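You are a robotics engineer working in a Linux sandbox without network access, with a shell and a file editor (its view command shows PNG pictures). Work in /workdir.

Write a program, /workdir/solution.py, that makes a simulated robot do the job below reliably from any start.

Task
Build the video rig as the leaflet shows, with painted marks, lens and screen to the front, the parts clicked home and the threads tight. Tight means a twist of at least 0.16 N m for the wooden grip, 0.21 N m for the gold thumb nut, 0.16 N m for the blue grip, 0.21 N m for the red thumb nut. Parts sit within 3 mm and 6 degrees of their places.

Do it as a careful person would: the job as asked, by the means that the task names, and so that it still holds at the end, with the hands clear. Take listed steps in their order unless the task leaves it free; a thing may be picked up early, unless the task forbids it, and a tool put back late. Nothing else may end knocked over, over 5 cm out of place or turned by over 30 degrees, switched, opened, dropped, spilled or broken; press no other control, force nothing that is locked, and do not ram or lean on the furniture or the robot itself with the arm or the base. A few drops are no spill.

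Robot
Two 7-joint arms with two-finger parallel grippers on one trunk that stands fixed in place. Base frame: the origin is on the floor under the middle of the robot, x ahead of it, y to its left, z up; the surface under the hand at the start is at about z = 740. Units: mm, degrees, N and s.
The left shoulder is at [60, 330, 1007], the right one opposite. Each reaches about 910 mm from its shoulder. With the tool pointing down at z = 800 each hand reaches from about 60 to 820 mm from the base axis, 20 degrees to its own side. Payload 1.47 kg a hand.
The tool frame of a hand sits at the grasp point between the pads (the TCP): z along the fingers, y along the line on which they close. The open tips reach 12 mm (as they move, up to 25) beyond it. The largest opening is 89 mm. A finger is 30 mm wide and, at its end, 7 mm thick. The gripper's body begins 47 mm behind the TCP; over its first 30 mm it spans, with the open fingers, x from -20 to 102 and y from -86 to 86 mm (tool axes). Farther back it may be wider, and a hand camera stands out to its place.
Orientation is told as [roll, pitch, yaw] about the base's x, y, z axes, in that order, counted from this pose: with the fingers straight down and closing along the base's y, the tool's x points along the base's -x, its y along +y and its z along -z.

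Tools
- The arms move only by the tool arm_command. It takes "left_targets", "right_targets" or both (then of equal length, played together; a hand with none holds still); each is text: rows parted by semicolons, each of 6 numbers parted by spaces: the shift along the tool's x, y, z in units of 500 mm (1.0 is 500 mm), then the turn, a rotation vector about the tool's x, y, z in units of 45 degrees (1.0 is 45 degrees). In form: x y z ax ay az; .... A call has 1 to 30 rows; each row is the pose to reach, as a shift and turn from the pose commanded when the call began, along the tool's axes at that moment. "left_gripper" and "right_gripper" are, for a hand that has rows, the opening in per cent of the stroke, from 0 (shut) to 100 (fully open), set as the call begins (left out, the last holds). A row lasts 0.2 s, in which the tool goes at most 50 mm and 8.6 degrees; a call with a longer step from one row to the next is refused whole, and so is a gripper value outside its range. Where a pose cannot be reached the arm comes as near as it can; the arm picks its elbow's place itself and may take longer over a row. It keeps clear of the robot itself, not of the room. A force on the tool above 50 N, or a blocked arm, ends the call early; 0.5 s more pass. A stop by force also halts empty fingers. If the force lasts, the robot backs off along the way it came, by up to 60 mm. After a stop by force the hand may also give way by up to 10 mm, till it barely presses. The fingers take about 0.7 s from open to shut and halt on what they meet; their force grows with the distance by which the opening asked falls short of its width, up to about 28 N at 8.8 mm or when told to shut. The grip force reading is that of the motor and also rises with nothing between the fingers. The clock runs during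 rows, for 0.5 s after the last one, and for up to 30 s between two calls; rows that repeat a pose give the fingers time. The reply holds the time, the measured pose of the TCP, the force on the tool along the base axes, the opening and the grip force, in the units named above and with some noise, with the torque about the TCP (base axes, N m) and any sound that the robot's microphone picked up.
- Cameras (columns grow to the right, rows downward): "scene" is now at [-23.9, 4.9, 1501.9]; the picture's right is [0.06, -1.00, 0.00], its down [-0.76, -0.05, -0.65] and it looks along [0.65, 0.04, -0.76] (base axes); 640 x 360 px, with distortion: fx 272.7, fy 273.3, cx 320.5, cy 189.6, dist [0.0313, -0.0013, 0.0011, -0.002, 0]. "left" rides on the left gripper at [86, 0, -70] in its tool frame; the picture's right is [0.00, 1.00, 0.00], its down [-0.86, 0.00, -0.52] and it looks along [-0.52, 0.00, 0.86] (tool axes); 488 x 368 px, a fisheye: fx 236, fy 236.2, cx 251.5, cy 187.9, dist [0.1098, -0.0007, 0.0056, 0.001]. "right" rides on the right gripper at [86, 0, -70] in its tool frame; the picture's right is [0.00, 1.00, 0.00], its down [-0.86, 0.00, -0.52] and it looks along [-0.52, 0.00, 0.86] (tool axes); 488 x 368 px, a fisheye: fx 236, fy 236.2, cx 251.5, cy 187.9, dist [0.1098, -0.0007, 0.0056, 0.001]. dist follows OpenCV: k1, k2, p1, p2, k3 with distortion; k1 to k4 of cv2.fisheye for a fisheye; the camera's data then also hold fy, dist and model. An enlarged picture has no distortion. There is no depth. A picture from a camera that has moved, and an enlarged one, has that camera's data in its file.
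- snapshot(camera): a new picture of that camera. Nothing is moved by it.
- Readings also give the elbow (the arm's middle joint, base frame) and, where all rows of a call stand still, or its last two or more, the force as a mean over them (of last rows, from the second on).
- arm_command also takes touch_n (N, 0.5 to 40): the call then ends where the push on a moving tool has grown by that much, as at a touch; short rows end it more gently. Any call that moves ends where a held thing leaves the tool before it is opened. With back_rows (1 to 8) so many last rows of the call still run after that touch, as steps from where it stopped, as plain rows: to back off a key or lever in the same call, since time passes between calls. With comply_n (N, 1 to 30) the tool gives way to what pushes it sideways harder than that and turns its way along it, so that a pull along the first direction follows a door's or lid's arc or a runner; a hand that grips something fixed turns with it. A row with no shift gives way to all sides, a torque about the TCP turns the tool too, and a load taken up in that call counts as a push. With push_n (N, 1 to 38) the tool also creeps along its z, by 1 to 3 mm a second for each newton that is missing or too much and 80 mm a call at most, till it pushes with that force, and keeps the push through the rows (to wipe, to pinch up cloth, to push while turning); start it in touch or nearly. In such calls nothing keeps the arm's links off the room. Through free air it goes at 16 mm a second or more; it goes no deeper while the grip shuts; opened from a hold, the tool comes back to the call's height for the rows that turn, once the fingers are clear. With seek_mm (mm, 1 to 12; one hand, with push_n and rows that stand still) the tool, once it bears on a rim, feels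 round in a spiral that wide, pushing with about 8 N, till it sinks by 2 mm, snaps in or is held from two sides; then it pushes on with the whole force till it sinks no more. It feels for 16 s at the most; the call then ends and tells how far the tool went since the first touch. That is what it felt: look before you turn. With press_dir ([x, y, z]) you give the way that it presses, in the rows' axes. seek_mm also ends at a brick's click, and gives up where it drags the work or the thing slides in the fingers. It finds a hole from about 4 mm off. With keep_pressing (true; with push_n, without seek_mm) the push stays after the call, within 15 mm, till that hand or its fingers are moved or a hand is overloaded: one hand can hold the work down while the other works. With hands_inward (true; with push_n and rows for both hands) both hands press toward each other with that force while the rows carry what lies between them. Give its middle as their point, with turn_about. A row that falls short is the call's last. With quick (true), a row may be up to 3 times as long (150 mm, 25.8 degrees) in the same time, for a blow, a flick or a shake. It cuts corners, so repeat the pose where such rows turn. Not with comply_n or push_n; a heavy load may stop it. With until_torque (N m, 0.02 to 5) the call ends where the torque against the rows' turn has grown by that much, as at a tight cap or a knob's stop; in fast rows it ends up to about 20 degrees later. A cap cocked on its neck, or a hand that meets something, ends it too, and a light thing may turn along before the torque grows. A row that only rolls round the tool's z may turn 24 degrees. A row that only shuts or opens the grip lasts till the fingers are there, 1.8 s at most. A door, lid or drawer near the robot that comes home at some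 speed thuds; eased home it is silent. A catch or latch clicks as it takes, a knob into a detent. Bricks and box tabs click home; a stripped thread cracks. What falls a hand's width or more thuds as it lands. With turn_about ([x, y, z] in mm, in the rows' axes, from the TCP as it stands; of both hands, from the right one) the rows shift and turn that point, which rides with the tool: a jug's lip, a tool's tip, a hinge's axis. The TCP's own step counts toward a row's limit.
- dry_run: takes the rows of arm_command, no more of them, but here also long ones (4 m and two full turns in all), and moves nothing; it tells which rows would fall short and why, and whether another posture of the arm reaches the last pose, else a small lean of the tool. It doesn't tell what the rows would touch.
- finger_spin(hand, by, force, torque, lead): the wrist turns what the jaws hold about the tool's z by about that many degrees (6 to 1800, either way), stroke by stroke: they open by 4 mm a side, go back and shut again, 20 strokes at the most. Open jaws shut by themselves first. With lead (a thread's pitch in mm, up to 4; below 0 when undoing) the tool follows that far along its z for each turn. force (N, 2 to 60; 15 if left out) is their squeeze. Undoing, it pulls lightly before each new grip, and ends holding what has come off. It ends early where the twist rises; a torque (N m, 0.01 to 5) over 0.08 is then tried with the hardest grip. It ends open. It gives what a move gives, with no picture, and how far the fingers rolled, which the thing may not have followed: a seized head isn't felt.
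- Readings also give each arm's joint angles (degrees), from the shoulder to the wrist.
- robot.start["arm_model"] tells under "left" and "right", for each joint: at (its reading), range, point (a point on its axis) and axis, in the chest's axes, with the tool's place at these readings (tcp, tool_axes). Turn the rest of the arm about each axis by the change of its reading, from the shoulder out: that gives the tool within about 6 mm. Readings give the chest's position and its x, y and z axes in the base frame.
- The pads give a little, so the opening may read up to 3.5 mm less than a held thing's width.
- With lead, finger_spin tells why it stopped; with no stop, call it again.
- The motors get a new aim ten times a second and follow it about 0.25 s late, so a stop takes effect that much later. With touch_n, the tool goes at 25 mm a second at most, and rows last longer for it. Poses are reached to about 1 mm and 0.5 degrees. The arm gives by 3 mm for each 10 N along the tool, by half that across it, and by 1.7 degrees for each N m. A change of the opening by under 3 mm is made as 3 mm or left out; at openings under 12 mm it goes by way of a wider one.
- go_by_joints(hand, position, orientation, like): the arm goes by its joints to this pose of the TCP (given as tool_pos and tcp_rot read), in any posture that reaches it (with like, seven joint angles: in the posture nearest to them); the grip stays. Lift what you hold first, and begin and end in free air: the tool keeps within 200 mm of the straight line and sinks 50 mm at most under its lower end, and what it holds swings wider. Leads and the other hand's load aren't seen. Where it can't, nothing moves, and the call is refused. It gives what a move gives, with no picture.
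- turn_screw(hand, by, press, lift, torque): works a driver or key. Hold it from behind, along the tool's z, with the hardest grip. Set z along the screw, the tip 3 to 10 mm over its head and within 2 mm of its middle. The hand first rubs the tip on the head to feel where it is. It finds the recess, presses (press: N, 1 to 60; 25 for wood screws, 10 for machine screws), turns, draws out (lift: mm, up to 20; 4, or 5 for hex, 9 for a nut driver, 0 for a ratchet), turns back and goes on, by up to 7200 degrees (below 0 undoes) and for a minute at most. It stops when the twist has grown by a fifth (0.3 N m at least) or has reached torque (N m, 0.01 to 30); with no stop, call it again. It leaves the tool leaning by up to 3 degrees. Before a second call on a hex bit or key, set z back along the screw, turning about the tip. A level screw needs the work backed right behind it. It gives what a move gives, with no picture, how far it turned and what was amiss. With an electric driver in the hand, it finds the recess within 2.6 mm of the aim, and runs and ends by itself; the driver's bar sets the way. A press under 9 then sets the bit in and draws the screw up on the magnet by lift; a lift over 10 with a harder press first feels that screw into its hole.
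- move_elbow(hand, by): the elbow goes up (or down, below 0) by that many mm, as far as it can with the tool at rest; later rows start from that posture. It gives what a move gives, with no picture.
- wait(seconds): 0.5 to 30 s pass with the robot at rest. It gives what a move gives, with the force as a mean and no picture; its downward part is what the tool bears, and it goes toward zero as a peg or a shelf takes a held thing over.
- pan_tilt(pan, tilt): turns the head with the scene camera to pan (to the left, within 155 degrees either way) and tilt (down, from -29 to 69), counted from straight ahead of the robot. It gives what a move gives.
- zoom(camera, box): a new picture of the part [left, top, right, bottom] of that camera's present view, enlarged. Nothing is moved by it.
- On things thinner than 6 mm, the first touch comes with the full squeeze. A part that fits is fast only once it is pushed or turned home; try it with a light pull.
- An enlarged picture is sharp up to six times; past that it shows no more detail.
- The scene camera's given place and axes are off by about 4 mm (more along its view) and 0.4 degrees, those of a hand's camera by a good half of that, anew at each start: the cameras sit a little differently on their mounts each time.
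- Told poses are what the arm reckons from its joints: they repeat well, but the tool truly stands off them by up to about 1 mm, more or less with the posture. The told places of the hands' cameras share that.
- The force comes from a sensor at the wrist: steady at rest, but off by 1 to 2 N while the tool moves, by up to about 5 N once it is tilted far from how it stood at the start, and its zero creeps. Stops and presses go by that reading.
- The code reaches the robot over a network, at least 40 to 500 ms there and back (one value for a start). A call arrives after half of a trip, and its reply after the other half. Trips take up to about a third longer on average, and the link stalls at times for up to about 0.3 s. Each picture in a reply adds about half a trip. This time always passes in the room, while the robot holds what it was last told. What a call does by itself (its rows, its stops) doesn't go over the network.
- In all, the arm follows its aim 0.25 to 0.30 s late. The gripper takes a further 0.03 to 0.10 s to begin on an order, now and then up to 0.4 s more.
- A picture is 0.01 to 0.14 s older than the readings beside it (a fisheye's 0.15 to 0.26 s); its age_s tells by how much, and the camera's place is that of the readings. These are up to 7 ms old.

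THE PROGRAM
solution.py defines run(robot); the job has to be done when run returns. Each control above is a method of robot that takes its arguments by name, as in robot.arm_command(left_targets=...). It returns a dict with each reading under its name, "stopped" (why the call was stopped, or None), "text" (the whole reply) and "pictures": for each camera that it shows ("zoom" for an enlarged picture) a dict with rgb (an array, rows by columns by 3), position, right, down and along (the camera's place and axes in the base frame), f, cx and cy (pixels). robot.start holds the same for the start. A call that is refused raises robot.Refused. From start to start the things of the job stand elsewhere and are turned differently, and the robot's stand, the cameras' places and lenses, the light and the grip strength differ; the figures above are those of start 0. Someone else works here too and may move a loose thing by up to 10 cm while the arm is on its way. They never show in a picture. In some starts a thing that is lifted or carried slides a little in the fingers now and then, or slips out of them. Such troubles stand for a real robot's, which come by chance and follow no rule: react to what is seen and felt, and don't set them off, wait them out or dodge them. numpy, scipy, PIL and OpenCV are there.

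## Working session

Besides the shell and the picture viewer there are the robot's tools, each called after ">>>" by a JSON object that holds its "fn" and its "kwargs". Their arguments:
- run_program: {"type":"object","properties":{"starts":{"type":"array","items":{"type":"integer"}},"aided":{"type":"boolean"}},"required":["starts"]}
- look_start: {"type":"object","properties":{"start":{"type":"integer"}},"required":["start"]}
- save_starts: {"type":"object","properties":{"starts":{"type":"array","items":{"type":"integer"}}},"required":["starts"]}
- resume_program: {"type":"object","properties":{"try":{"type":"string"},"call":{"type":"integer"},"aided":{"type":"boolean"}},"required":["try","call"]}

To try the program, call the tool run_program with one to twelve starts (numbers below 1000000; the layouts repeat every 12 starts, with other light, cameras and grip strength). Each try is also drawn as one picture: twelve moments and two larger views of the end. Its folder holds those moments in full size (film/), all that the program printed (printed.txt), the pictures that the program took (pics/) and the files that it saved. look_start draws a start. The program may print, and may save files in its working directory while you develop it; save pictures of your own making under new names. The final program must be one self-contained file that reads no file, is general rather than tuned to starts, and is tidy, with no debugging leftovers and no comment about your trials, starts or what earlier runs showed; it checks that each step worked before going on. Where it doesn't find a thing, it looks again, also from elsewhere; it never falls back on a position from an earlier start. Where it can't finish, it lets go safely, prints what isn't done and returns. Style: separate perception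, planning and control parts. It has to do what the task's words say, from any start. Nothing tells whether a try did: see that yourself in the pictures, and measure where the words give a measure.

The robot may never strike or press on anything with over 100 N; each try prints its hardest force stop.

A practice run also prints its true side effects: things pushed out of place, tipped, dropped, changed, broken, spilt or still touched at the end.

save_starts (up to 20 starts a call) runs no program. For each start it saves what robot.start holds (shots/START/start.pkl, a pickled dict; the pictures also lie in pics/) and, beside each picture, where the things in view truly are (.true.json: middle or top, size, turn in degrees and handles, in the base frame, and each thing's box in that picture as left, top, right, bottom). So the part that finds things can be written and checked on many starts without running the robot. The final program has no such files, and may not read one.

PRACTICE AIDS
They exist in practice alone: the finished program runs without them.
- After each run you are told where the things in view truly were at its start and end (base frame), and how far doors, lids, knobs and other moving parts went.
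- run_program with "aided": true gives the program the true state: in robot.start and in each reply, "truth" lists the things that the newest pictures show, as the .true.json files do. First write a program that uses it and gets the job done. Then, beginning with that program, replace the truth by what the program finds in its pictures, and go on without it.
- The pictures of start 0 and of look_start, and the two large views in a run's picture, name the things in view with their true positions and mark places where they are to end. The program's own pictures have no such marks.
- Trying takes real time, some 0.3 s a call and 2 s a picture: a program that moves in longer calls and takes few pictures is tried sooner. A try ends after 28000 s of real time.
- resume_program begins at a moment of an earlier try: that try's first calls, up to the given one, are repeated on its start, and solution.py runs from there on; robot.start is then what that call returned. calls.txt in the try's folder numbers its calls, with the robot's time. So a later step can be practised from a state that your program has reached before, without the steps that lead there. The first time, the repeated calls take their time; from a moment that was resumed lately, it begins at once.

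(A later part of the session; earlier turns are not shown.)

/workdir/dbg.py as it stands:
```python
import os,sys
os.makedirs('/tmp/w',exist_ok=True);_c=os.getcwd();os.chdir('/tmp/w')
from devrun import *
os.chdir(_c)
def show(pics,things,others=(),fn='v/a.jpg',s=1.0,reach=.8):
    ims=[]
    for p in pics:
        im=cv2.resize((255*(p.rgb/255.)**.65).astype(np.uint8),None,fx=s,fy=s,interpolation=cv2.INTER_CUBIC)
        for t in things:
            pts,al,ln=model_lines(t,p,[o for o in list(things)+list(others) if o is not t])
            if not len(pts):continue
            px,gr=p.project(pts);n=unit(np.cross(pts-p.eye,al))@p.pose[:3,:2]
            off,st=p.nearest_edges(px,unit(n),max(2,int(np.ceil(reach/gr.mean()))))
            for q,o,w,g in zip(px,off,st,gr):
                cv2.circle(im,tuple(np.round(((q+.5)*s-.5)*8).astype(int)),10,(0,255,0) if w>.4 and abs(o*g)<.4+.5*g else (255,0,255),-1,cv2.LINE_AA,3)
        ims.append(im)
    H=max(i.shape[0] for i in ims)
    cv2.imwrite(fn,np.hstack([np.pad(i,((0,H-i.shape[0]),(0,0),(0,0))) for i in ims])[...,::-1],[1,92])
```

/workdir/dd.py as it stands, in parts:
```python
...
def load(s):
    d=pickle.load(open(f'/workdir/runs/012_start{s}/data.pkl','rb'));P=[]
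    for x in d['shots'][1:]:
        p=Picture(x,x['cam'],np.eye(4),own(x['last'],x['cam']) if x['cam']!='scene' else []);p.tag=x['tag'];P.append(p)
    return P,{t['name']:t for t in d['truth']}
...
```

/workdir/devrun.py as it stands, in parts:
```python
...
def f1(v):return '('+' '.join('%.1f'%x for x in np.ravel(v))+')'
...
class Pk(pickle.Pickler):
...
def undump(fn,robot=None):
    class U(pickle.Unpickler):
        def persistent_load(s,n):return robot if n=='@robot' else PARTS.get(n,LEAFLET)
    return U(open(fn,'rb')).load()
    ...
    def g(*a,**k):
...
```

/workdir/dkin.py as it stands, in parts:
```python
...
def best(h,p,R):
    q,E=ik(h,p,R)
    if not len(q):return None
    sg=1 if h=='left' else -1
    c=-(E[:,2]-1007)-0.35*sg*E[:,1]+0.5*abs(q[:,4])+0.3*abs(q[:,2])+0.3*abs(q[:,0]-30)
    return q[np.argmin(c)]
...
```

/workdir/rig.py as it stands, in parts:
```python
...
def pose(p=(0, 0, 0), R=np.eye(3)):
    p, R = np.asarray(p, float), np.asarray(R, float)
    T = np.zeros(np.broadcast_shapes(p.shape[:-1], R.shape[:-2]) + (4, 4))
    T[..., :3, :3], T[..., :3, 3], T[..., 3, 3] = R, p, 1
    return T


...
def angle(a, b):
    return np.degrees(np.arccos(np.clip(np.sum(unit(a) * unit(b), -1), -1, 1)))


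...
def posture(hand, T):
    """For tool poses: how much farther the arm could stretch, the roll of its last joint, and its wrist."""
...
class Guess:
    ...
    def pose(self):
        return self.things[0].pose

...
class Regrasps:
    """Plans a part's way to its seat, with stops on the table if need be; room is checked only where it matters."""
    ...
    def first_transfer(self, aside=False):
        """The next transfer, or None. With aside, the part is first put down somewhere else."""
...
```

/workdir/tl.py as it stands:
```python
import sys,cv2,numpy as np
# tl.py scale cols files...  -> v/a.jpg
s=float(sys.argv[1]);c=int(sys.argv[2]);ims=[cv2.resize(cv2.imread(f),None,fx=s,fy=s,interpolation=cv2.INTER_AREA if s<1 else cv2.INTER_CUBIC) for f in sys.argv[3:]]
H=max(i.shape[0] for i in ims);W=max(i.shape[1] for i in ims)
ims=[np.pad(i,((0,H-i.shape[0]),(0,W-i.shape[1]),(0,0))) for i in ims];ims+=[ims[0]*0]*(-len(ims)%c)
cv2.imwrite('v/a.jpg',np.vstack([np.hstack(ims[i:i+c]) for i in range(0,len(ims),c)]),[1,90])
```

```bash
cd /workdir; cat > d1.py <<'E'
from dbg import *
b,_=undump('runs/022_start18/ck_20.pkl');sc=b.scene
part=KIT[12];t=sc.loose[part]
r=Regrasps(t,sc);g=r.grasps;ang=np.round(angle(g.pose[:,:3,2],-Z))
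t0=time.time();tr=r.first_transfer();print(tr and tr.cost,time.time()-t0,len(r.sites),len(r.checked))
def st(c):return sorted({(int(a),HANDS[h][0]) for h in (0,1) for a in ang[np.isfinite(c[:,h].min(0))&(g.width>25)]})
print(0,st(r.costs[0]))
for k in range(2,30):print(f1(r.sites[k][:3,3]),f1(r.sites[k][2,:3]),st(r.costs[k]) if abs(r.sites[k][2,2])<.5 else '')
E
python3 d1.py | cut -c1-260
```

```text
None 1.455883502960205 156 0
0 [(150, 'l'), (150, 'r'), (165, 'l'), (165, 'r'), (180, 'l'), (180, 'r')]
(545.0 -150.0 763.7) (-0.0 0.0 -1.0) 
(545.0 -150.0 749.0) (0.0 0.0 1.0) 
(549.5 -144.2 763.5) (0.6 0.8 -0.0) [(30, 'r'), (45, 'l'), (45, 'r'), (60, 'l'), (60, 'r'), (75, 'l'), (75, 'r'), (90, 'l'), (90, 'r'), (105, 'l'), (105, 'r'), (120, 'l'), (120, 'r'), (135, 'l'), (135, 'r'), (150, 'l')]
(546.0 -142.7 763.5) (0.6 0.8 -0.0) [(30, 'r'), (45, 'r'), (60, 'r'), (75, 'l'), (75, 'r'), (90, 'l'), (90, 'r'), (105, 'l'), (105, 'r'), (120, 'l'), (120, 'r'), (135, 'l'), (135, 'r'), (150, 'l'), (150, 'r')]
(542.2 -143.2 763.5) (0.6 0.8 -0.0) [(30, 'r'), (45, 'r'), (60, 'r'), (75, 'r'), (90, 'l'), (90, 'r'), (105, 'l'), (105, 'r'), (120, 'l'), (120, 'r'), (135, 'l'), (135, 'r'), (150, 'l'), (150, 'r')]
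(539.2 -145.5 763.5) (0.6 0.8 -0.0) [(30, 'r'), (45, 'r'), (60, 'r'), (75, 'r'), (90, 'l'), (90, 'r'), (105, 'l'), (105, 'r'), (120, 'l'), (120, 'r'), (135, 'l'), (135, 'r'), (150, 'r')]
(537.7 -149.0 763.5) (0.6 0.8 -0.0) [(60, 'r'), (75, 'l'), (75, 'r'), (90, 'l'), (90, 'r'), (105, 'l'), (105, 'r'), (120, 'l'), (120, 'r'), (135, 'l'), (135, 'r'), (150, 'l'), (150, 'r')]
(538.2 -152.8 763.5) (0.6 0.8 -0.0) [(60, 'r'), (75, 'l'), (75, 'r'), (90, 'l'), (90, 'r'), (105, 'l'), (105, 'r'), (120, 'l'), (120, 'r'), (135, 'l'), (135, 'r'), (150, 'l')]
(540.5 -155.8 763.5) (0.6 0.8 -0.0) [(30, 'l'), (45, 'l'), (45, 'r'), (60, 'l'), (60, 'r'), (75, 'l'), (75, 'r'), (90, 'l'), (90, 'r'), (105, 'l'), (105, 'r'), (120, 'l'), (120, 'r'), (135, 'l'), (135, 'r'), (150, 'r')]
(544.0 -157.3 763.5) (0.6 0.8 -0.0) [(30, 'l'), (30, 'r'), (45, 'l'), (45, 'r'), (60, 'l'), (60, 'r'), (75, 'l'), (75, 'r'), (90, 'l'), (90, 'r'), (105, 'l'), (105, 'r'), (120, 'r'), (135, 'r'), (150, 'r')]
(547.8 -156.8 763.5) (0.6 0.8 -0.0) [(30, 'l'), (30, 'r'), (45, 'l'), (45, 'r'), (60, 'l'), (60, 'r'), (75, 'l'), (75, 'r'), (90, 'l'), (90, 'r'), (105, 'l'), (105, 'r'), (120, 'r'), (135, 'r'), (150, 'r')]
(550.8 -154.5 763.5) (0.6 0.8 -0.0) [(30, 'r'), (45, 'l'), (45, 'r'), (60, 'l'), (60, 'r'), (75, 'l'), (75, 'r'), (90, 'l'), (90, 'r'), (105, 'r'), (120, 'r'), (135, 'r'), (150, 'r')]
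(552.3 -151.0 763.5) (0.6 0.8 -0.0) [(30, 'l'), (30, 'r'), (45, 'l'), (45, 'r'), (60, 'l'), (60, 'r'), (75, 'l'), (75, 'r'), (90, 'l'), (90, 'r'), (105, 'l'), (105, 'r'), (120, 'r')]
(551.8 -147.2 763.5) (0.6 0.8 -0.0) [(30, 'l'), (45, 'l'), (45, 'r'), (60, 'l'), (60, 'r'), (75, 'l'), (75, 'r'), (90, 'l'), (90, 'r'), (105, 'l'), (105, 'r'), (120, 'r')]
(320.0 0.0 755.7) (-0.0 0.0 -1.0) 
(320.0 0.0 741.0) (0.0 0.0 1.0) 
(324.5 5.8 755.5) (0.6 0.8 -0.0) [(45, 'l'), (60, 'l'), (75, 'l'), (75, 'r'), (90, 'l'), (90, 'r'), (105, 'l'), (105, 'r'), (120, 'l'), (120, 'r'), (135, 'l'), (150, 'l')]
(321.0 7.3 755.5) (0.6 0.8 -0.0) [(30, 'l'), (45, 'l'), (60, 'l'), (60, 'r'), (75, 'l'), (75, 'r'), (90, 'l'), (90, 'r'), (105, 'l'), (105, 'r'), (120, 'l'), (120, 'r'), (135, 'l'), (135, 'r'), (150, 'l'), (150, 'r')]
(317.2 6.8 755.5) (0.6 0.8 -0.0) [(30, 'r'), (45, 'r'), (60, 'l'), (60, 'r'), (75, 'l'), (75, 'r'), (90, 'l'), (90, 'r'), (105, 'l'), (105, 'r'), (120, 'r'), (135, 'r')]
(314.2 4.5 755.5) (0.6 0.8 -0.0) [(30, 'r'), (45, 'r'), (60, 'l'), (60, 'r'), (75, 'l'), (75, 'r'), (90, 'l'), (90, 'r'), (105, 'l'), (105, 'r'), (120, 'r'), (135, 'r')]
(312.7 1.0 755.5) (0.6 0.8 -0.0) [(30, 'l'), (30, 'r'), (45, 'l'), (45, 'r'), (60, 'l'), (60, 'r'), (75, 'l'), (75, 'r'), (90, 'l'), (90, 'r'), (105, 'l'), (105, 'r'), (120, 'l'), (120, 'r'), (135, 'l')]
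(313.2 -2.8 755.5) (0.6 0.8 -0.0) [(30, 'l'), (30, 'r'), (45, 'l'), (45, 'r'), (60, 'l'), (60, 'r'), (75, 'l'), (75, 'r'), (90, 'l'), (90, 'r'), (105, 'l'), (105, 'r'), (120, 'l'), (120, 'r'), (135, 'l')]
(315.5 -5.8 755.5) (0.6 0.8 -0.0) [(30, 'l'), (45, 'l'), (60, 'l'), (60, 'r'), (75, 'l'), (75, 'r'), (90, 'l'), (90, 'r'), (105, 'l'), (105, 'r'), (120, 'l'), (135, 'l')]
(319.0 -7.3 755.5) (0.6 0.8 -0.0) [(30, 'l'), (30, 'r'), (45, 'l'), (45, 'r'), (60, 'l'), (60, 'r'), (75, 'l'), (75, 'r'), (90, 'l'), (90, 'r'), (105, 'l'), (105, 'r'), (120, 'l'), (120, 'r'), (135, 'l'), (150, 'l')]
(322.8 -6.8 755.5) (0.6 0.8 -0.0) [(45, 'r'), (60, 'r'), (75, 'l'), (75, 'r'), (90, 'l'), (90, 'r'), (105, 'l'), (105, 'r'), (120, 'l'), (120, 'r'), (135, 'r'), (150, 'r')]
(325.8 -4.5 755.5) (0.6 0.8 -0.0) [(45, 'r'), (60, 'r'), (75, 'l'), (75, 'r'), (90, 'l'), (90, 'r'), (105, 'l'), (105, 'r'), (120, 'l'), (120, 'r'), (135, 'r'), (150, 'r')]
(327.3 -1.0 755.5) (0.6 0.8 -0.0) [(45, 'l'), (45, 'r'), (60, 'l'), (60, 'r'), (75, 'l'), (75, 'r'), (90, 'l'), (90, 'r'), (105, 'l'), (105, 'r'), (120, 'l'), (120, 'r'), (135, 'l'), (135, 'r'), (150, 'l'), (150, 'r')]
(326.8 2.8 755.5) (0.6 0.8 -0.0) [(45, 'l'), (60, 'l'), (60, 'r'), (75, 'l'), (75, 'r'), (90, 'l'), (90, 'r'), (105, 'l'), (105, 'r'), (120, 'l'), (120, 'r'), (135, 'l'), (135, 'r'), (150, 'l'), (150, 'r')]
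```

```bash
cd /workdir; cat >> d1.py <<'E'
print('-----')
L=np.array([c.min(0) for c in r.costs]);up=np.array([s[2,2] for s in r.sites])
rim=np.abs(up)<.5;upr=up>.5;upr[1]=False
F=np.isfinite(L)
print('seat',F[1].sum(),'start&rim',(F[0]&F[rim].any(0)).sum(),'rim&upright',(F[upr].any(0)&F[rim].any(0)).sum(),'upright&seat',(F[1]&F[upr].any(0)).sum())
for i in np.nonzero(F[0,1]&(ang==150))[0]:print(i,f1(g.pose[i][:3,3]),f1(g.pose[i][:3,0]),F[rim][:,:,i].sum())
E
python3 d1.py | sed -n '/-----/,$p' | cut -c1-200 | head -30
```

```text
-----
seat 6 start&rim 0 rim&upright 0 upright&seat 4
30 (0.0 -4.6 -16.7) (0.0 -0.9 0.5) 0
68 (0.0 4.6 -16.7) (0.0 -0.9 -0.5) 0
516 (0.0 -4.6 -16.7) (0.0 0.9 -0.5) 0
554 (0.0 4.6 -16.7) (0.0 0.9 0.5) 0
```

```bash
cd /workdir; st(){ awk -v a=$2 -v b=$3 '$1>=a && $1<=b' runs/022_start$1/log.txt | grep -vE "^[0-9]+    [lr] |facing|CHECK" | cut -c1-150 | uniq -f1; echo; }; st 16 896 950; st 16 1005 1040; st 18 620 634; st 19 738 750
```

```text
901  recheck monito (698.4 -394.4 787.6) up(0.01 0.01 1.00) yaw 1  moved(1.1) v4/2
901 PLAN monitor right x 15.8 lean 1/0 final cost 0.8 centre (0.0 0.0 60.7)
907  recheck monito (699.6 -395.1 787.0) up(0.01 0.00 1.00) yaw -0  moved(1.5) v6/4
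915  inhand sup 0.36 seen 711 d (3.6 -0.3 15.6) (0.6 14.2 0.5) doubt (0.5 0.3 0.5 0.3 0.3 0.2) 
915 TROUBLE in aim : it is not in the hand as it should be
920  inhand sup 0.56 seen 567 d (-0.3 -1.1 20.7) (1.3 -2.4 -0.5) doubt (0.5 0.3 1.0 0.3 0.3 0.2) 
924  inhand sup 0.80 seen 567 d (0.1 -0.7 1.2) (0.8 2.4 0.6) doubt (0.4 0.3 0.4 0.2 0.2 0.2) 
928  inhand sup 0.82 seen 570 d (-0.5 -0.0 -0.0) (0.2 -0.1 -0.0) doubt (0.4 0.3 0.4 0.2 0.2 0.2) 
932 PLAN monitor right x 15.8 lean 0/0 final cost 0.9 centre (0.0 0.0 60.7)
938  recheck monito (425.7 -224.5 779.5) up(-0.00 0.00 1.00) yaw 0  moved(0.4) v2/0
946  inhand sup 0.75 seen 633 d (0.5 0.1 -1.3) (0.2 0.2 0.1) doubt (0.4 0.3 0.5 0.3 0.2 0.2) 
946  rig True (597.9 -21.7 750.1) -1.2 err(1.9 -0.7 2.6)
946  pair seat-nominal (-0.1 1.0 -0.0) (-0.1 0.1 0.0) held-seat (-2.5 0.9 33.0) (0.1 -0.4 1.2)
949  inhand sup 0.74 seen 638 d (-0.3 0.3 0.2) (-0.6 -0.2 -0.4) doubt (0.4 0.3 0.5 0.3 0.2 0.3) 
949  rig True (598.0 -21.7 750.1) -1.2 err(2.0 -0.7 2.6)
949  pair seat-nominal (0.1 1.4 0.0) (-0.2 0.2 0.0) held-seat (-0.2 -0.8 21.6) (0.1 -0.5 -0.2)
949  insert rise 0 tool at seat (640.2 -180.9 967.7)

1006  inhand sup 0.97 seen 228 d (-1.1 0.3 0.2) (-0.1 -0.4 0.2) doubt (0.4 0.3 0.5 0.6 0.4 0.5) 
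1010 PLAN teal battery left y 39.5 lean 60/30 final cost 7.9 centre (-2.8 0.0 44.7)
1016  recheck teal b (409.9 -240.4 749.1) up(1.00 -0.00 0.00) yaw -90  moved(0.7) v2/0
1021 TROUBLE in take : the fingers did not find it as thick as it is
1022 PLAN teal battery right y 39.5 lean 60/30 final cost 8.1 centre (-2.8 0.0 44.7)
1028  recheck NONE 

626  inhand sup 0.87 seen 94 d (-0.2 0.5 0.5) (-0.1 0.1 -0.3) doubt (0.5 0.3 0.6 0.7 2.1 0.6) err(0.3 -0.2 -1.0)
626  rig True (595.7 32.3 748.9) -0.2 err(-0.3 0.3 1.4)
626  pair seat-nominal (-0.0 0.0 -0.3) (-0.2 0.1 0.0) held-seat (-3.4 -1.6 87.9) (-0.1 -0.3 0.6)
629  inhand sup 0.61 seen 208 d (-7.3 0.0 14.9) (0.4 21.3 -0.2) doubt (0.4 0.3 0.5 0.6 0.7 0.6) err(14.7 0.6 -14.4)
629  rig True (595.8 32.3 748.9) -0.2 err(-0.2 0.3 1.4)
629  pair seat-nominal (0.1 0.2 -0.3) (-0.1 0.1 0.2) held-seat (-3.1 -0.1 66.0) (0.0 21.0 0.0)
632  inhand sup 0.35 seen 517 d (1.0 0.3 -0.6) (-0.3 0.9 -0.1) doubt (0.4 0.3 0.5 0.5 0.4 0.4) err(14.4 0.2 -4.3)
632 TROUBLE in aim : it is not in the hand as it should be

738  recheck mic mo (537.8 -357.6 763.8) up(-0.00 0.00 1.00) yaw 171  moved(0.8) v6/4
748  inhand sup 0.94 seen 400 d (0.4 -0.3 0.9) (0.3 2.6 -0.2) doubt (0.4 0.3 0.4 0.5 0.7 0.5) 
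748  rig True (596.0 30.3 749.2) 0.3 err(1.0 -0.7 1.7)
748  pair seat-nominal (0.1 -0.3 -0.3) (-0.1 0.4 -0.1) held-seat (-4.8 2.3 29.3) (2.3 -0.2 0.3)
748 TROUBLE in aim : it cannot be lined up in this grasp
```

```bash
cd /workdir; python3 tl.py 0.5 2 runs/022_start16/ov/091[5]_hand.jpg runs/022_start16/ov/0920_hand.jpg runs/022_start16/ov/1016_look.jpg runs/022_start16/ov/1028_look.jpg runs/022_start18/ov/062[69]_hand.jpg runs/022_start18/ov/0632_hand.jpg runs/022_start19/ov/0748_pair.jpg; awk '$1>=908 && $1<=918' runs/022_start16/log.txt | grep -E "^[0-9]+    [lr] " | cut -c1-130;  awk '$1>=1017 && $1<=1022' runs/022_start16/log.txt | grep -E "^[0-9]+    [lr] " | cut -c1-130; awk '$1>=1029 && $1<=1075' runs/022_start16/log.txt | grep -E "PLAN|recheck" | cut -c1-130;awk '$1>=730 && $1<=765' runs/022_start19/log.txt | grep -E "PLAN" | cut -c1-130
```

```text
908    r r1  (699.1 -395.3 858.3) (0.1 0.0 -90.4) F (0.4 0.3 -0.3)  w 26.4
909    r r8 touch_n=4 (699.7 -395.3 820.5) (0.6 0.5 -90.4) F (0.4 0.4 0.1)  w 26.4
910    r r1 gripper=6.5 (699.8 -395.4 821.0) (0.6 0.5 -90.4) F (0.5 0.3 0.2)  w 18.2
911    r r4 touch_n=6.6 (699.5 -395.0 849.0) (0.6 0.5 -90.4) F (0.8 0.1 -1.2)  w 18.2
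913    r r14  (638.2 -183.5 1006.7) (0.1 0.1 -90.3) F (-1.2 -0.3 7.5)  w 18.2
916    r r2 touch_n=6.6 (638.0 -182.5 1010.1) (-0.1 0.2 -90.2) F (0.5 0.3 -1.0)  w 18.2
918    r r12  (427.5 -224.3 836.1) (0.2 0.4 -89.7) F (-1.7 0.1 17.5)  w 18.2
1017    l r1  (409.9 -172.1 788.7) (0.1 59.7 90.6) F (0.2 -0.8 1.3)  w 50.5
1018    l r8 touch_n=4 (409.0 -204.4 769.9) (0.1 59.7 90.6) F (0.3 -0.6 1.1)  w 50.5
1019    l r1  (410.0 -205.2 769.7) (0.1 60.2 90.1) F (0.3 -0.9 1.1)  w 50.2
1020    l r1 gripper=33.1 (410.0 -205.2 769.7) (0.1 60.2 90.1) F (0.3 -0.8 1.2)  w 29.0
1021    l r1 gripper=48.3 (410.0 -205.2 769.7) (0.1 60.2 90.1) F (0.2 -0.8 1.1)  w 43.2
1022    l r4  (409.1 -166.5 792.2) (-0.1 60.3 90.0) F (-0.2 -0.7 1.1)  w 43.2
1053  recheck teal b (382.2 -158.3 748.7) up(1.00 -0.00 -0.00) yaw -90  moved(0.7) v7/4
1053 PLAN teal battery left y 39.5 lean 45/45 final cost 9.6 centre (-4.0 0.0 44.3)
1057  recheck teal b (382.1 -159.1 749.1) up(1.00 -0.00 0.00) yaw -90  moved(0.9) v7/7
734 PLAN mic mount right x 58.0 lean 30/30 final cost 2.8 centre (0.0 -1.3 23.7)
757 PLAN mic mount left x 58.0 lean 0/0 final cost 0.9 centre (0.0 0.0 23.2)
```

View /workdir/v/a.jpg

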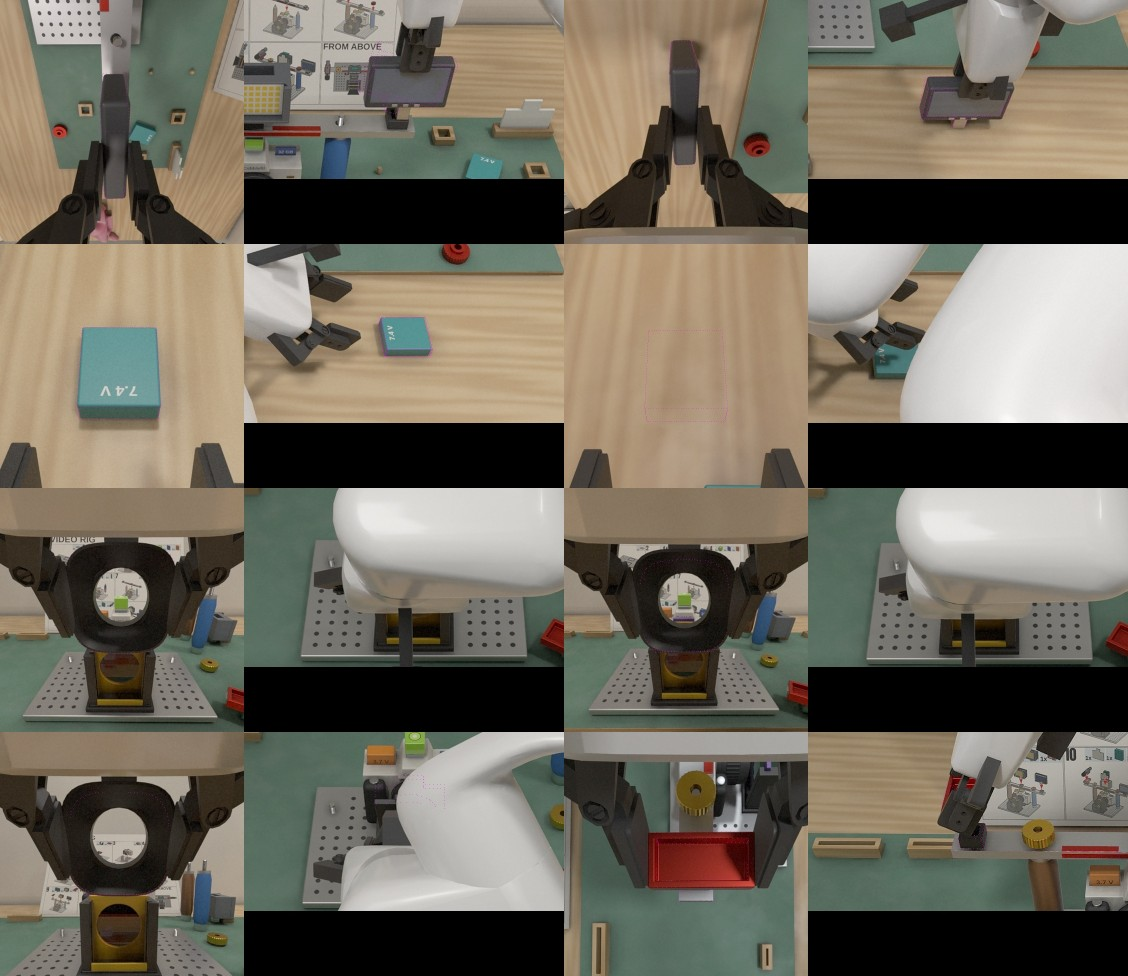

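```bash
cd /workdir; cat kin0.py | head -40; wc -l dkin.py; grep -n "^def \|^class " dkin.py; python3 -c "
import pickle,glob
s=pickle.load(open('shots/0/start.pkl','rb'))
for j in s['arm_model']['left']['joints'] if 'joints' in s['arm_model']['left'] else []:print(j['range'])
"; sed -n 1,94p src/a_common.py | grep -n "^def \|^[A-Z]"
```

```text
import numpy as np, pickle
from scipy.spatial.transform import Rotation as Rot
np.set_printoptions(precision=2,suppress=True,linewidth=160)
def zero(m):
    P=np.array(m['point']);A=np.array(m['axis']);A/=np.linalg.norm(A,axis=1)[:,None];q=np.radians(m['at'])
    T=np.eye(4);Ps=[];As=[]
    for i in range(7):
        Ps.append(T[:3,:3]@P[i]+T[:3,3]);As.append(T[:3,:3]@A[i])
        R=Rot.from_rotvec(-q[i]*A[i]).as_matrix();M=np.eye(4);M[:3,:3]=R;M[:3,3]=P[i]-R@P[i];T=T@M
    return np.array(Ps),np.array(As),T[:3,:3]@m['tcp']+T[:3,3],T[:3,:3]@np.array(m['tool_axes']).T
for s in (0,1,9):
    st=pickle.load(open(f'shots/{s}/start.pkl','rb'))
    print(st['chest position'],st['pictures']['scene']['position'],st['head pan, tilt'])
    for h in('left','right'):
        P,A,t,R=zero(st['arm_model'][h])
        if s==0 or h=='left':print(h);print(np.c_[P,A]);print(t);print(R)
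for s in range(12):
    st=pickle.load(open(f'shots/{s}/start.pkl','rb'))
    print(s,st['chest position'],st['left_tool_pos'],st['right_tool_pos'],st['left_tcp_rot'],st['right_tcp_rot'],[(round(st['pictures'][c]['f']),st['pictures'][c]['rgb'].shape[:2],st['pictures'][c]['rgb'].mean((0,1)).round()) for c in ('scene','left','right')])
36 dkin.py
2:def Rz(a):
4:def Ry(a):
8:def S(h):return np.array([60,330 if h=='left' else -330,1007.])
9:def SG(h):return np.array([-1,1,-1,1,-1,1,-1.]) if h=='left' else np.ones(7)
10:def fk(h,q):
12:def ik(h,p,R):
25:def best(h,p,R):
3:The file has five parts: geometry and part models, perception, planning, control, and the job itself.
4:Units are mm, N and degrees; a pose is a 4 x 4 matrix. Every part's own frame is the base frame as the
25:X, Y, Z = np.eye(3)
26:HANDS = ("left", "right")
37:def unit(v):
42:def rot(vector):
47:def rotvec(R):
51:def pose(p=(0, 0, 0), R=np.eye(3)):
58:def inv(T):
63:def apply(T, points):
67:def shifted(T, by):
71:def turned(T, vector, about):
77:def gap(A, B):
83:def angle(a, b):
87:def aligning(a, b):
```

```bash
cd /workdir; cat dkin.py; python3 -c "
import pickle
s=pickle.load(open('shots/0/start.pkl','rb'));print(s['arm_model']['left']['range'])"; grep DRY runs/022_start18/log.txt | head -2 | cut -c1-330
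```

```text
import numpy as np
def Rz(a):
    a=np.asarray(a,float);c,s=np.cos(a),np.sin(a);R=np.zeros(a.shape+(3,3));R[...,0,0]=c;R[...,1,1]=c;R[...,0,1]=-s;R[...,1,0]=s;R[...,2,2]=1;return R
def Ry(a):
    a=np.asarray(a,float);c,s=np.cos(a),np.sin(a);R=np.zeros(a.shape+(3,3));R[...,0,0]=c;R[...,2,2]=c;R[...,0,2]=s;R[...,2,0]=-s;R[...,1,1]=1;return R
U=np.array([52.5,0,293]);F=np.array([-77.5,0,342.5]);H=np.array([-76,0,246.8]);T0=np.diag([-1.,-1,1])
LO=np.radians([-175,-116,-175,-3,-175,-95,-175]);HI=np.radians([175,118,175,181,175,178,175])
def S(h):return np.array([60,330 if h=='left' else -330,1007.])
def SG(h):return np.array([-1,1,-1,1,-1,1,-1.]) if h=='left' else np.ones(7)
def fk(h,q):
    q=np.radians(q)*SG(h);R3=Rz(q[0])@Ry(q[1])@Rz(q[2]);E=S(h)+R3@U;R4=R3@Ry(q[3]);W=E+R4@F;R6=R4@Rz(q[4])@Ry(q[5]);return W+R6@H,R6@Rz(q[6])@T0,E,W
def ik(h,p,R):
    q7=np.radians(np.arange(-172,173,2.));R6=R@T0@Rz(-q7);v=p-R6@H-S(h);L1,L2=np.linalg.norm(U),np.linalg.norm(F)
    c=((v*v).sum(1)-L1*L1-L2*L2)/(2*L1*L2);ok=abs(c)<1;q7,R6,v,c=q7[ok],R6[ok],v[ok],c[ok]
    q4=np.arctan2(52.5,293)+np.arctan2(77.5,342.5)+np.arccos(c);v4=Ry(-q4)@U+F;v6=np.einsum('nji,nj->ni',R6,v);out=[]
    k=v4[:,2]/np.hypot(v6[:,0],v6[:,2]);ok=abs(k)<1
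    for s in(1,-1):
        q6=np.arctan2(-v6[:,0],v6[:,2])+s*np.arccos(np.clip(k,-1,1));q5=np.arctan2(v4[:,1],v4[:,0])-np.arctan2(v6[:,1],np.cos(q6)*v6[:,0]+np.sin(q6)*v6[:,2])
        R3=R6@Ry(-q6)@Rz(-q5)@Ry(-q4)
        for t in(1,-1):
            q2=t*np.arccos(np.clip(R3[:,2,2],-1,1));q1=np.arctan2(t*R3[:,1,2],t*R3[:,0,2]);q3=np.arctan2(t*R3[:,2,1],-t*R3[:,2,0])
            out.append(np.c_[q1,q2,q3,q4,q5,q6,q7,R3@U][ok])
    o=np.vstack(out);q=(o[:,:7]+np.pi)%(2*np.pi)-np.pi;ok=((q>LO+.05)&(q<HI-.05)).all(1)
    return np.degrees(q[ok])*SG(h),o[ok,7:]+S(h)
def best(h,p,R):
    q,E=ik(h,p,R)
    if not len(q):return None
    sg=1 if h=='left' else -1
    c=-(E[:,2]-1007)-0.35*sg*E[:,1]+0.5*abs(q[:,4])+0.3*abs(q[:,2])+0.3*abs(q[:,0]-30)
    return q[np.argmin(c)]
if __name__=='__main__':
    np.set_printoptions(precision=1,suppress=True,linewidth=150)
    print(fk('left',[27.0, -6.7, 1.7, 116.2, 0.2, 70.5, -151.4]),fk('right',[76.5, -39.0, -42.9, 121.5, -25.4, 89.1, -139.0]))
    R0=np.diag([-1.,1,-1])
    for h,p in(('left',[447.9, 117.1, 1015.9]),('right',[397.2, -237.8, 1077.4]),('left',[735,125,890]),('right',[735,-65,890])):
        q=best(h,np.array(p),R0);print(q,q is not None and fk(h,q)[0])
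[[-175.0, 175.0], [-116.0, 118.0], [-175.0, 175.0], [-3.0, 181.0], [-175.0, 175.0], [-95.0, 178.0], [-175.0, 175.0]]
231   DRY left hand would fall short: row 18, 19, 20, 21, 22, 23 (row 18: joint 1, 6 at its end (1 is at the shoulder); short by 14.0 mm and 7.0 degrees; another posture of the arm reaches the last pose) ['(-144.5 -31.2 145.1 140.7 19.0 -25.5 17.8)']
462   DRY right hand would fall short: row 27, 28, 29, 30 (row 27: the arm would meet the other arm; short by 20.0 mm and 0.0 degrees; no clear posture reaches the last pose from here; it does with the tool tur ['(-11.6 -24.3 -31.5 121.5 -12.7 79.6 11.6)']
```

```bash
cd /workdir; cat > d1.py <<'E'
from dbg import *
import dkin
for p in ([420,0,930],[480,0,950]):
  for ln in (60,75,90):
    for yaw in (-30,0,30):
        o=[]
        for roll in (0,90,180,270):
            R=rot(yaw*Z)@rot(-ln*X)@DOWN@rot(roll*Z);T=pose(p,R)
            q=dkin.best('left',np.array(p,float),R);s,r,w=posture('left',T)
            o.append('x%s r%.0f %s'%(np.round(R[:,0]).astype(int),r,None if q is None else ' '.join('%.0f'%v for v in q)))
        if yaw==0 or ln==75:print(p,ln,yaw,'slack %.0f'%s,' | '.join(o[1:]))
E
python3 d1.py
```

```text
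[420, 0, 930] 60 0 slack 342 x[ 0  1 -1] r105 115 -21 -84 140 73 33 54 | x[1 0 0] r15 115 -21 -84 140 73 33 -36 | x[ 0 -1  1] r-75 115 -21 -84 140 73 33 -126
[420, 0, 930] 75 -30 slack 227 x[ 0  0 -1] r84 9 23 6 117 67 87 40 | x[1 0 0] r-6 9 23 6 117 67 87 -50 | x[0 0 1] r-96 9 23 6 117 67 87 -140
[420, 0, 930] 75 0 slack 350 x[ 0  0 -1] r92 -60 36 86 141 80 34 36 | x[1 0 0] r2 -60 36 86 141 80 34 -54 | x[0 0 1] r-88 -60 36 86 141 80 34 -144
[420, 0, 930] 75 30 slack 413 x[ 0  0 -1] r107 34 -7 -1 153 144 46 20 | x[1 0 0] r17 34 -7 -1 153 144 46 -70 | x[0 0 1] r-73 34 -7 -1 153 144 46 -160
[420, 0, 930] 90 0 slack 345 x[ 0  0 -1] r78 9 15 6 140 102 83 24 | x[1 0 0] r-12 9 15 6 140 102 83 -66 | x[0 0 1] r-102 9 15 6 140 102 83 -156
[480, 0, 950] 60 0 slack 283 x[ 0  1 -1] r105 -20 8 43 128 76 50 56 | x[1 0 0] r15 -20 8 43 128 76 50 -34 | x[ 0 -1  1] r-75 -20 8 43 128 76 50 -124
[480, 0, 950] 75 -30 slack 168 x[ 0  0 -1] r86 -3 31 19 103 61 86 48 | x[1 0 0] r-4 -3 31 19 103 61 86 -42 | x[0 0 1] r-94 -3 31 19 103 61 86 -132
[480, 0, 950] 75 0 slack 293 x[ 0  0 -1] r94 -43 23 65 130 81 50 42 | x[1 0 0] r4 -43 23 65 130 81 50 -48 | x[0 0 1] r-86 -43 23 65 130 81 50 -138
[480, 0, 950] 75 30 slack 367 x[ 0  0 -1] r110 13 23 6 144 -45 -64 -172 | x[1 0 0] r20 13 23 6 144 -45 -64 98 | x[0 0 1] r-70 13 23 6 144 -45 -64 8
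[480, 0, 950] 90 0 slack 291 x[ 0  0 -1] r82 -10 21 23 129 97 77 30 | x[1 0 0] r-8 -10 21 23 129 97 77 -60 | x[0 0 1] r-98 -10 21 23 129 97 77 -150
```

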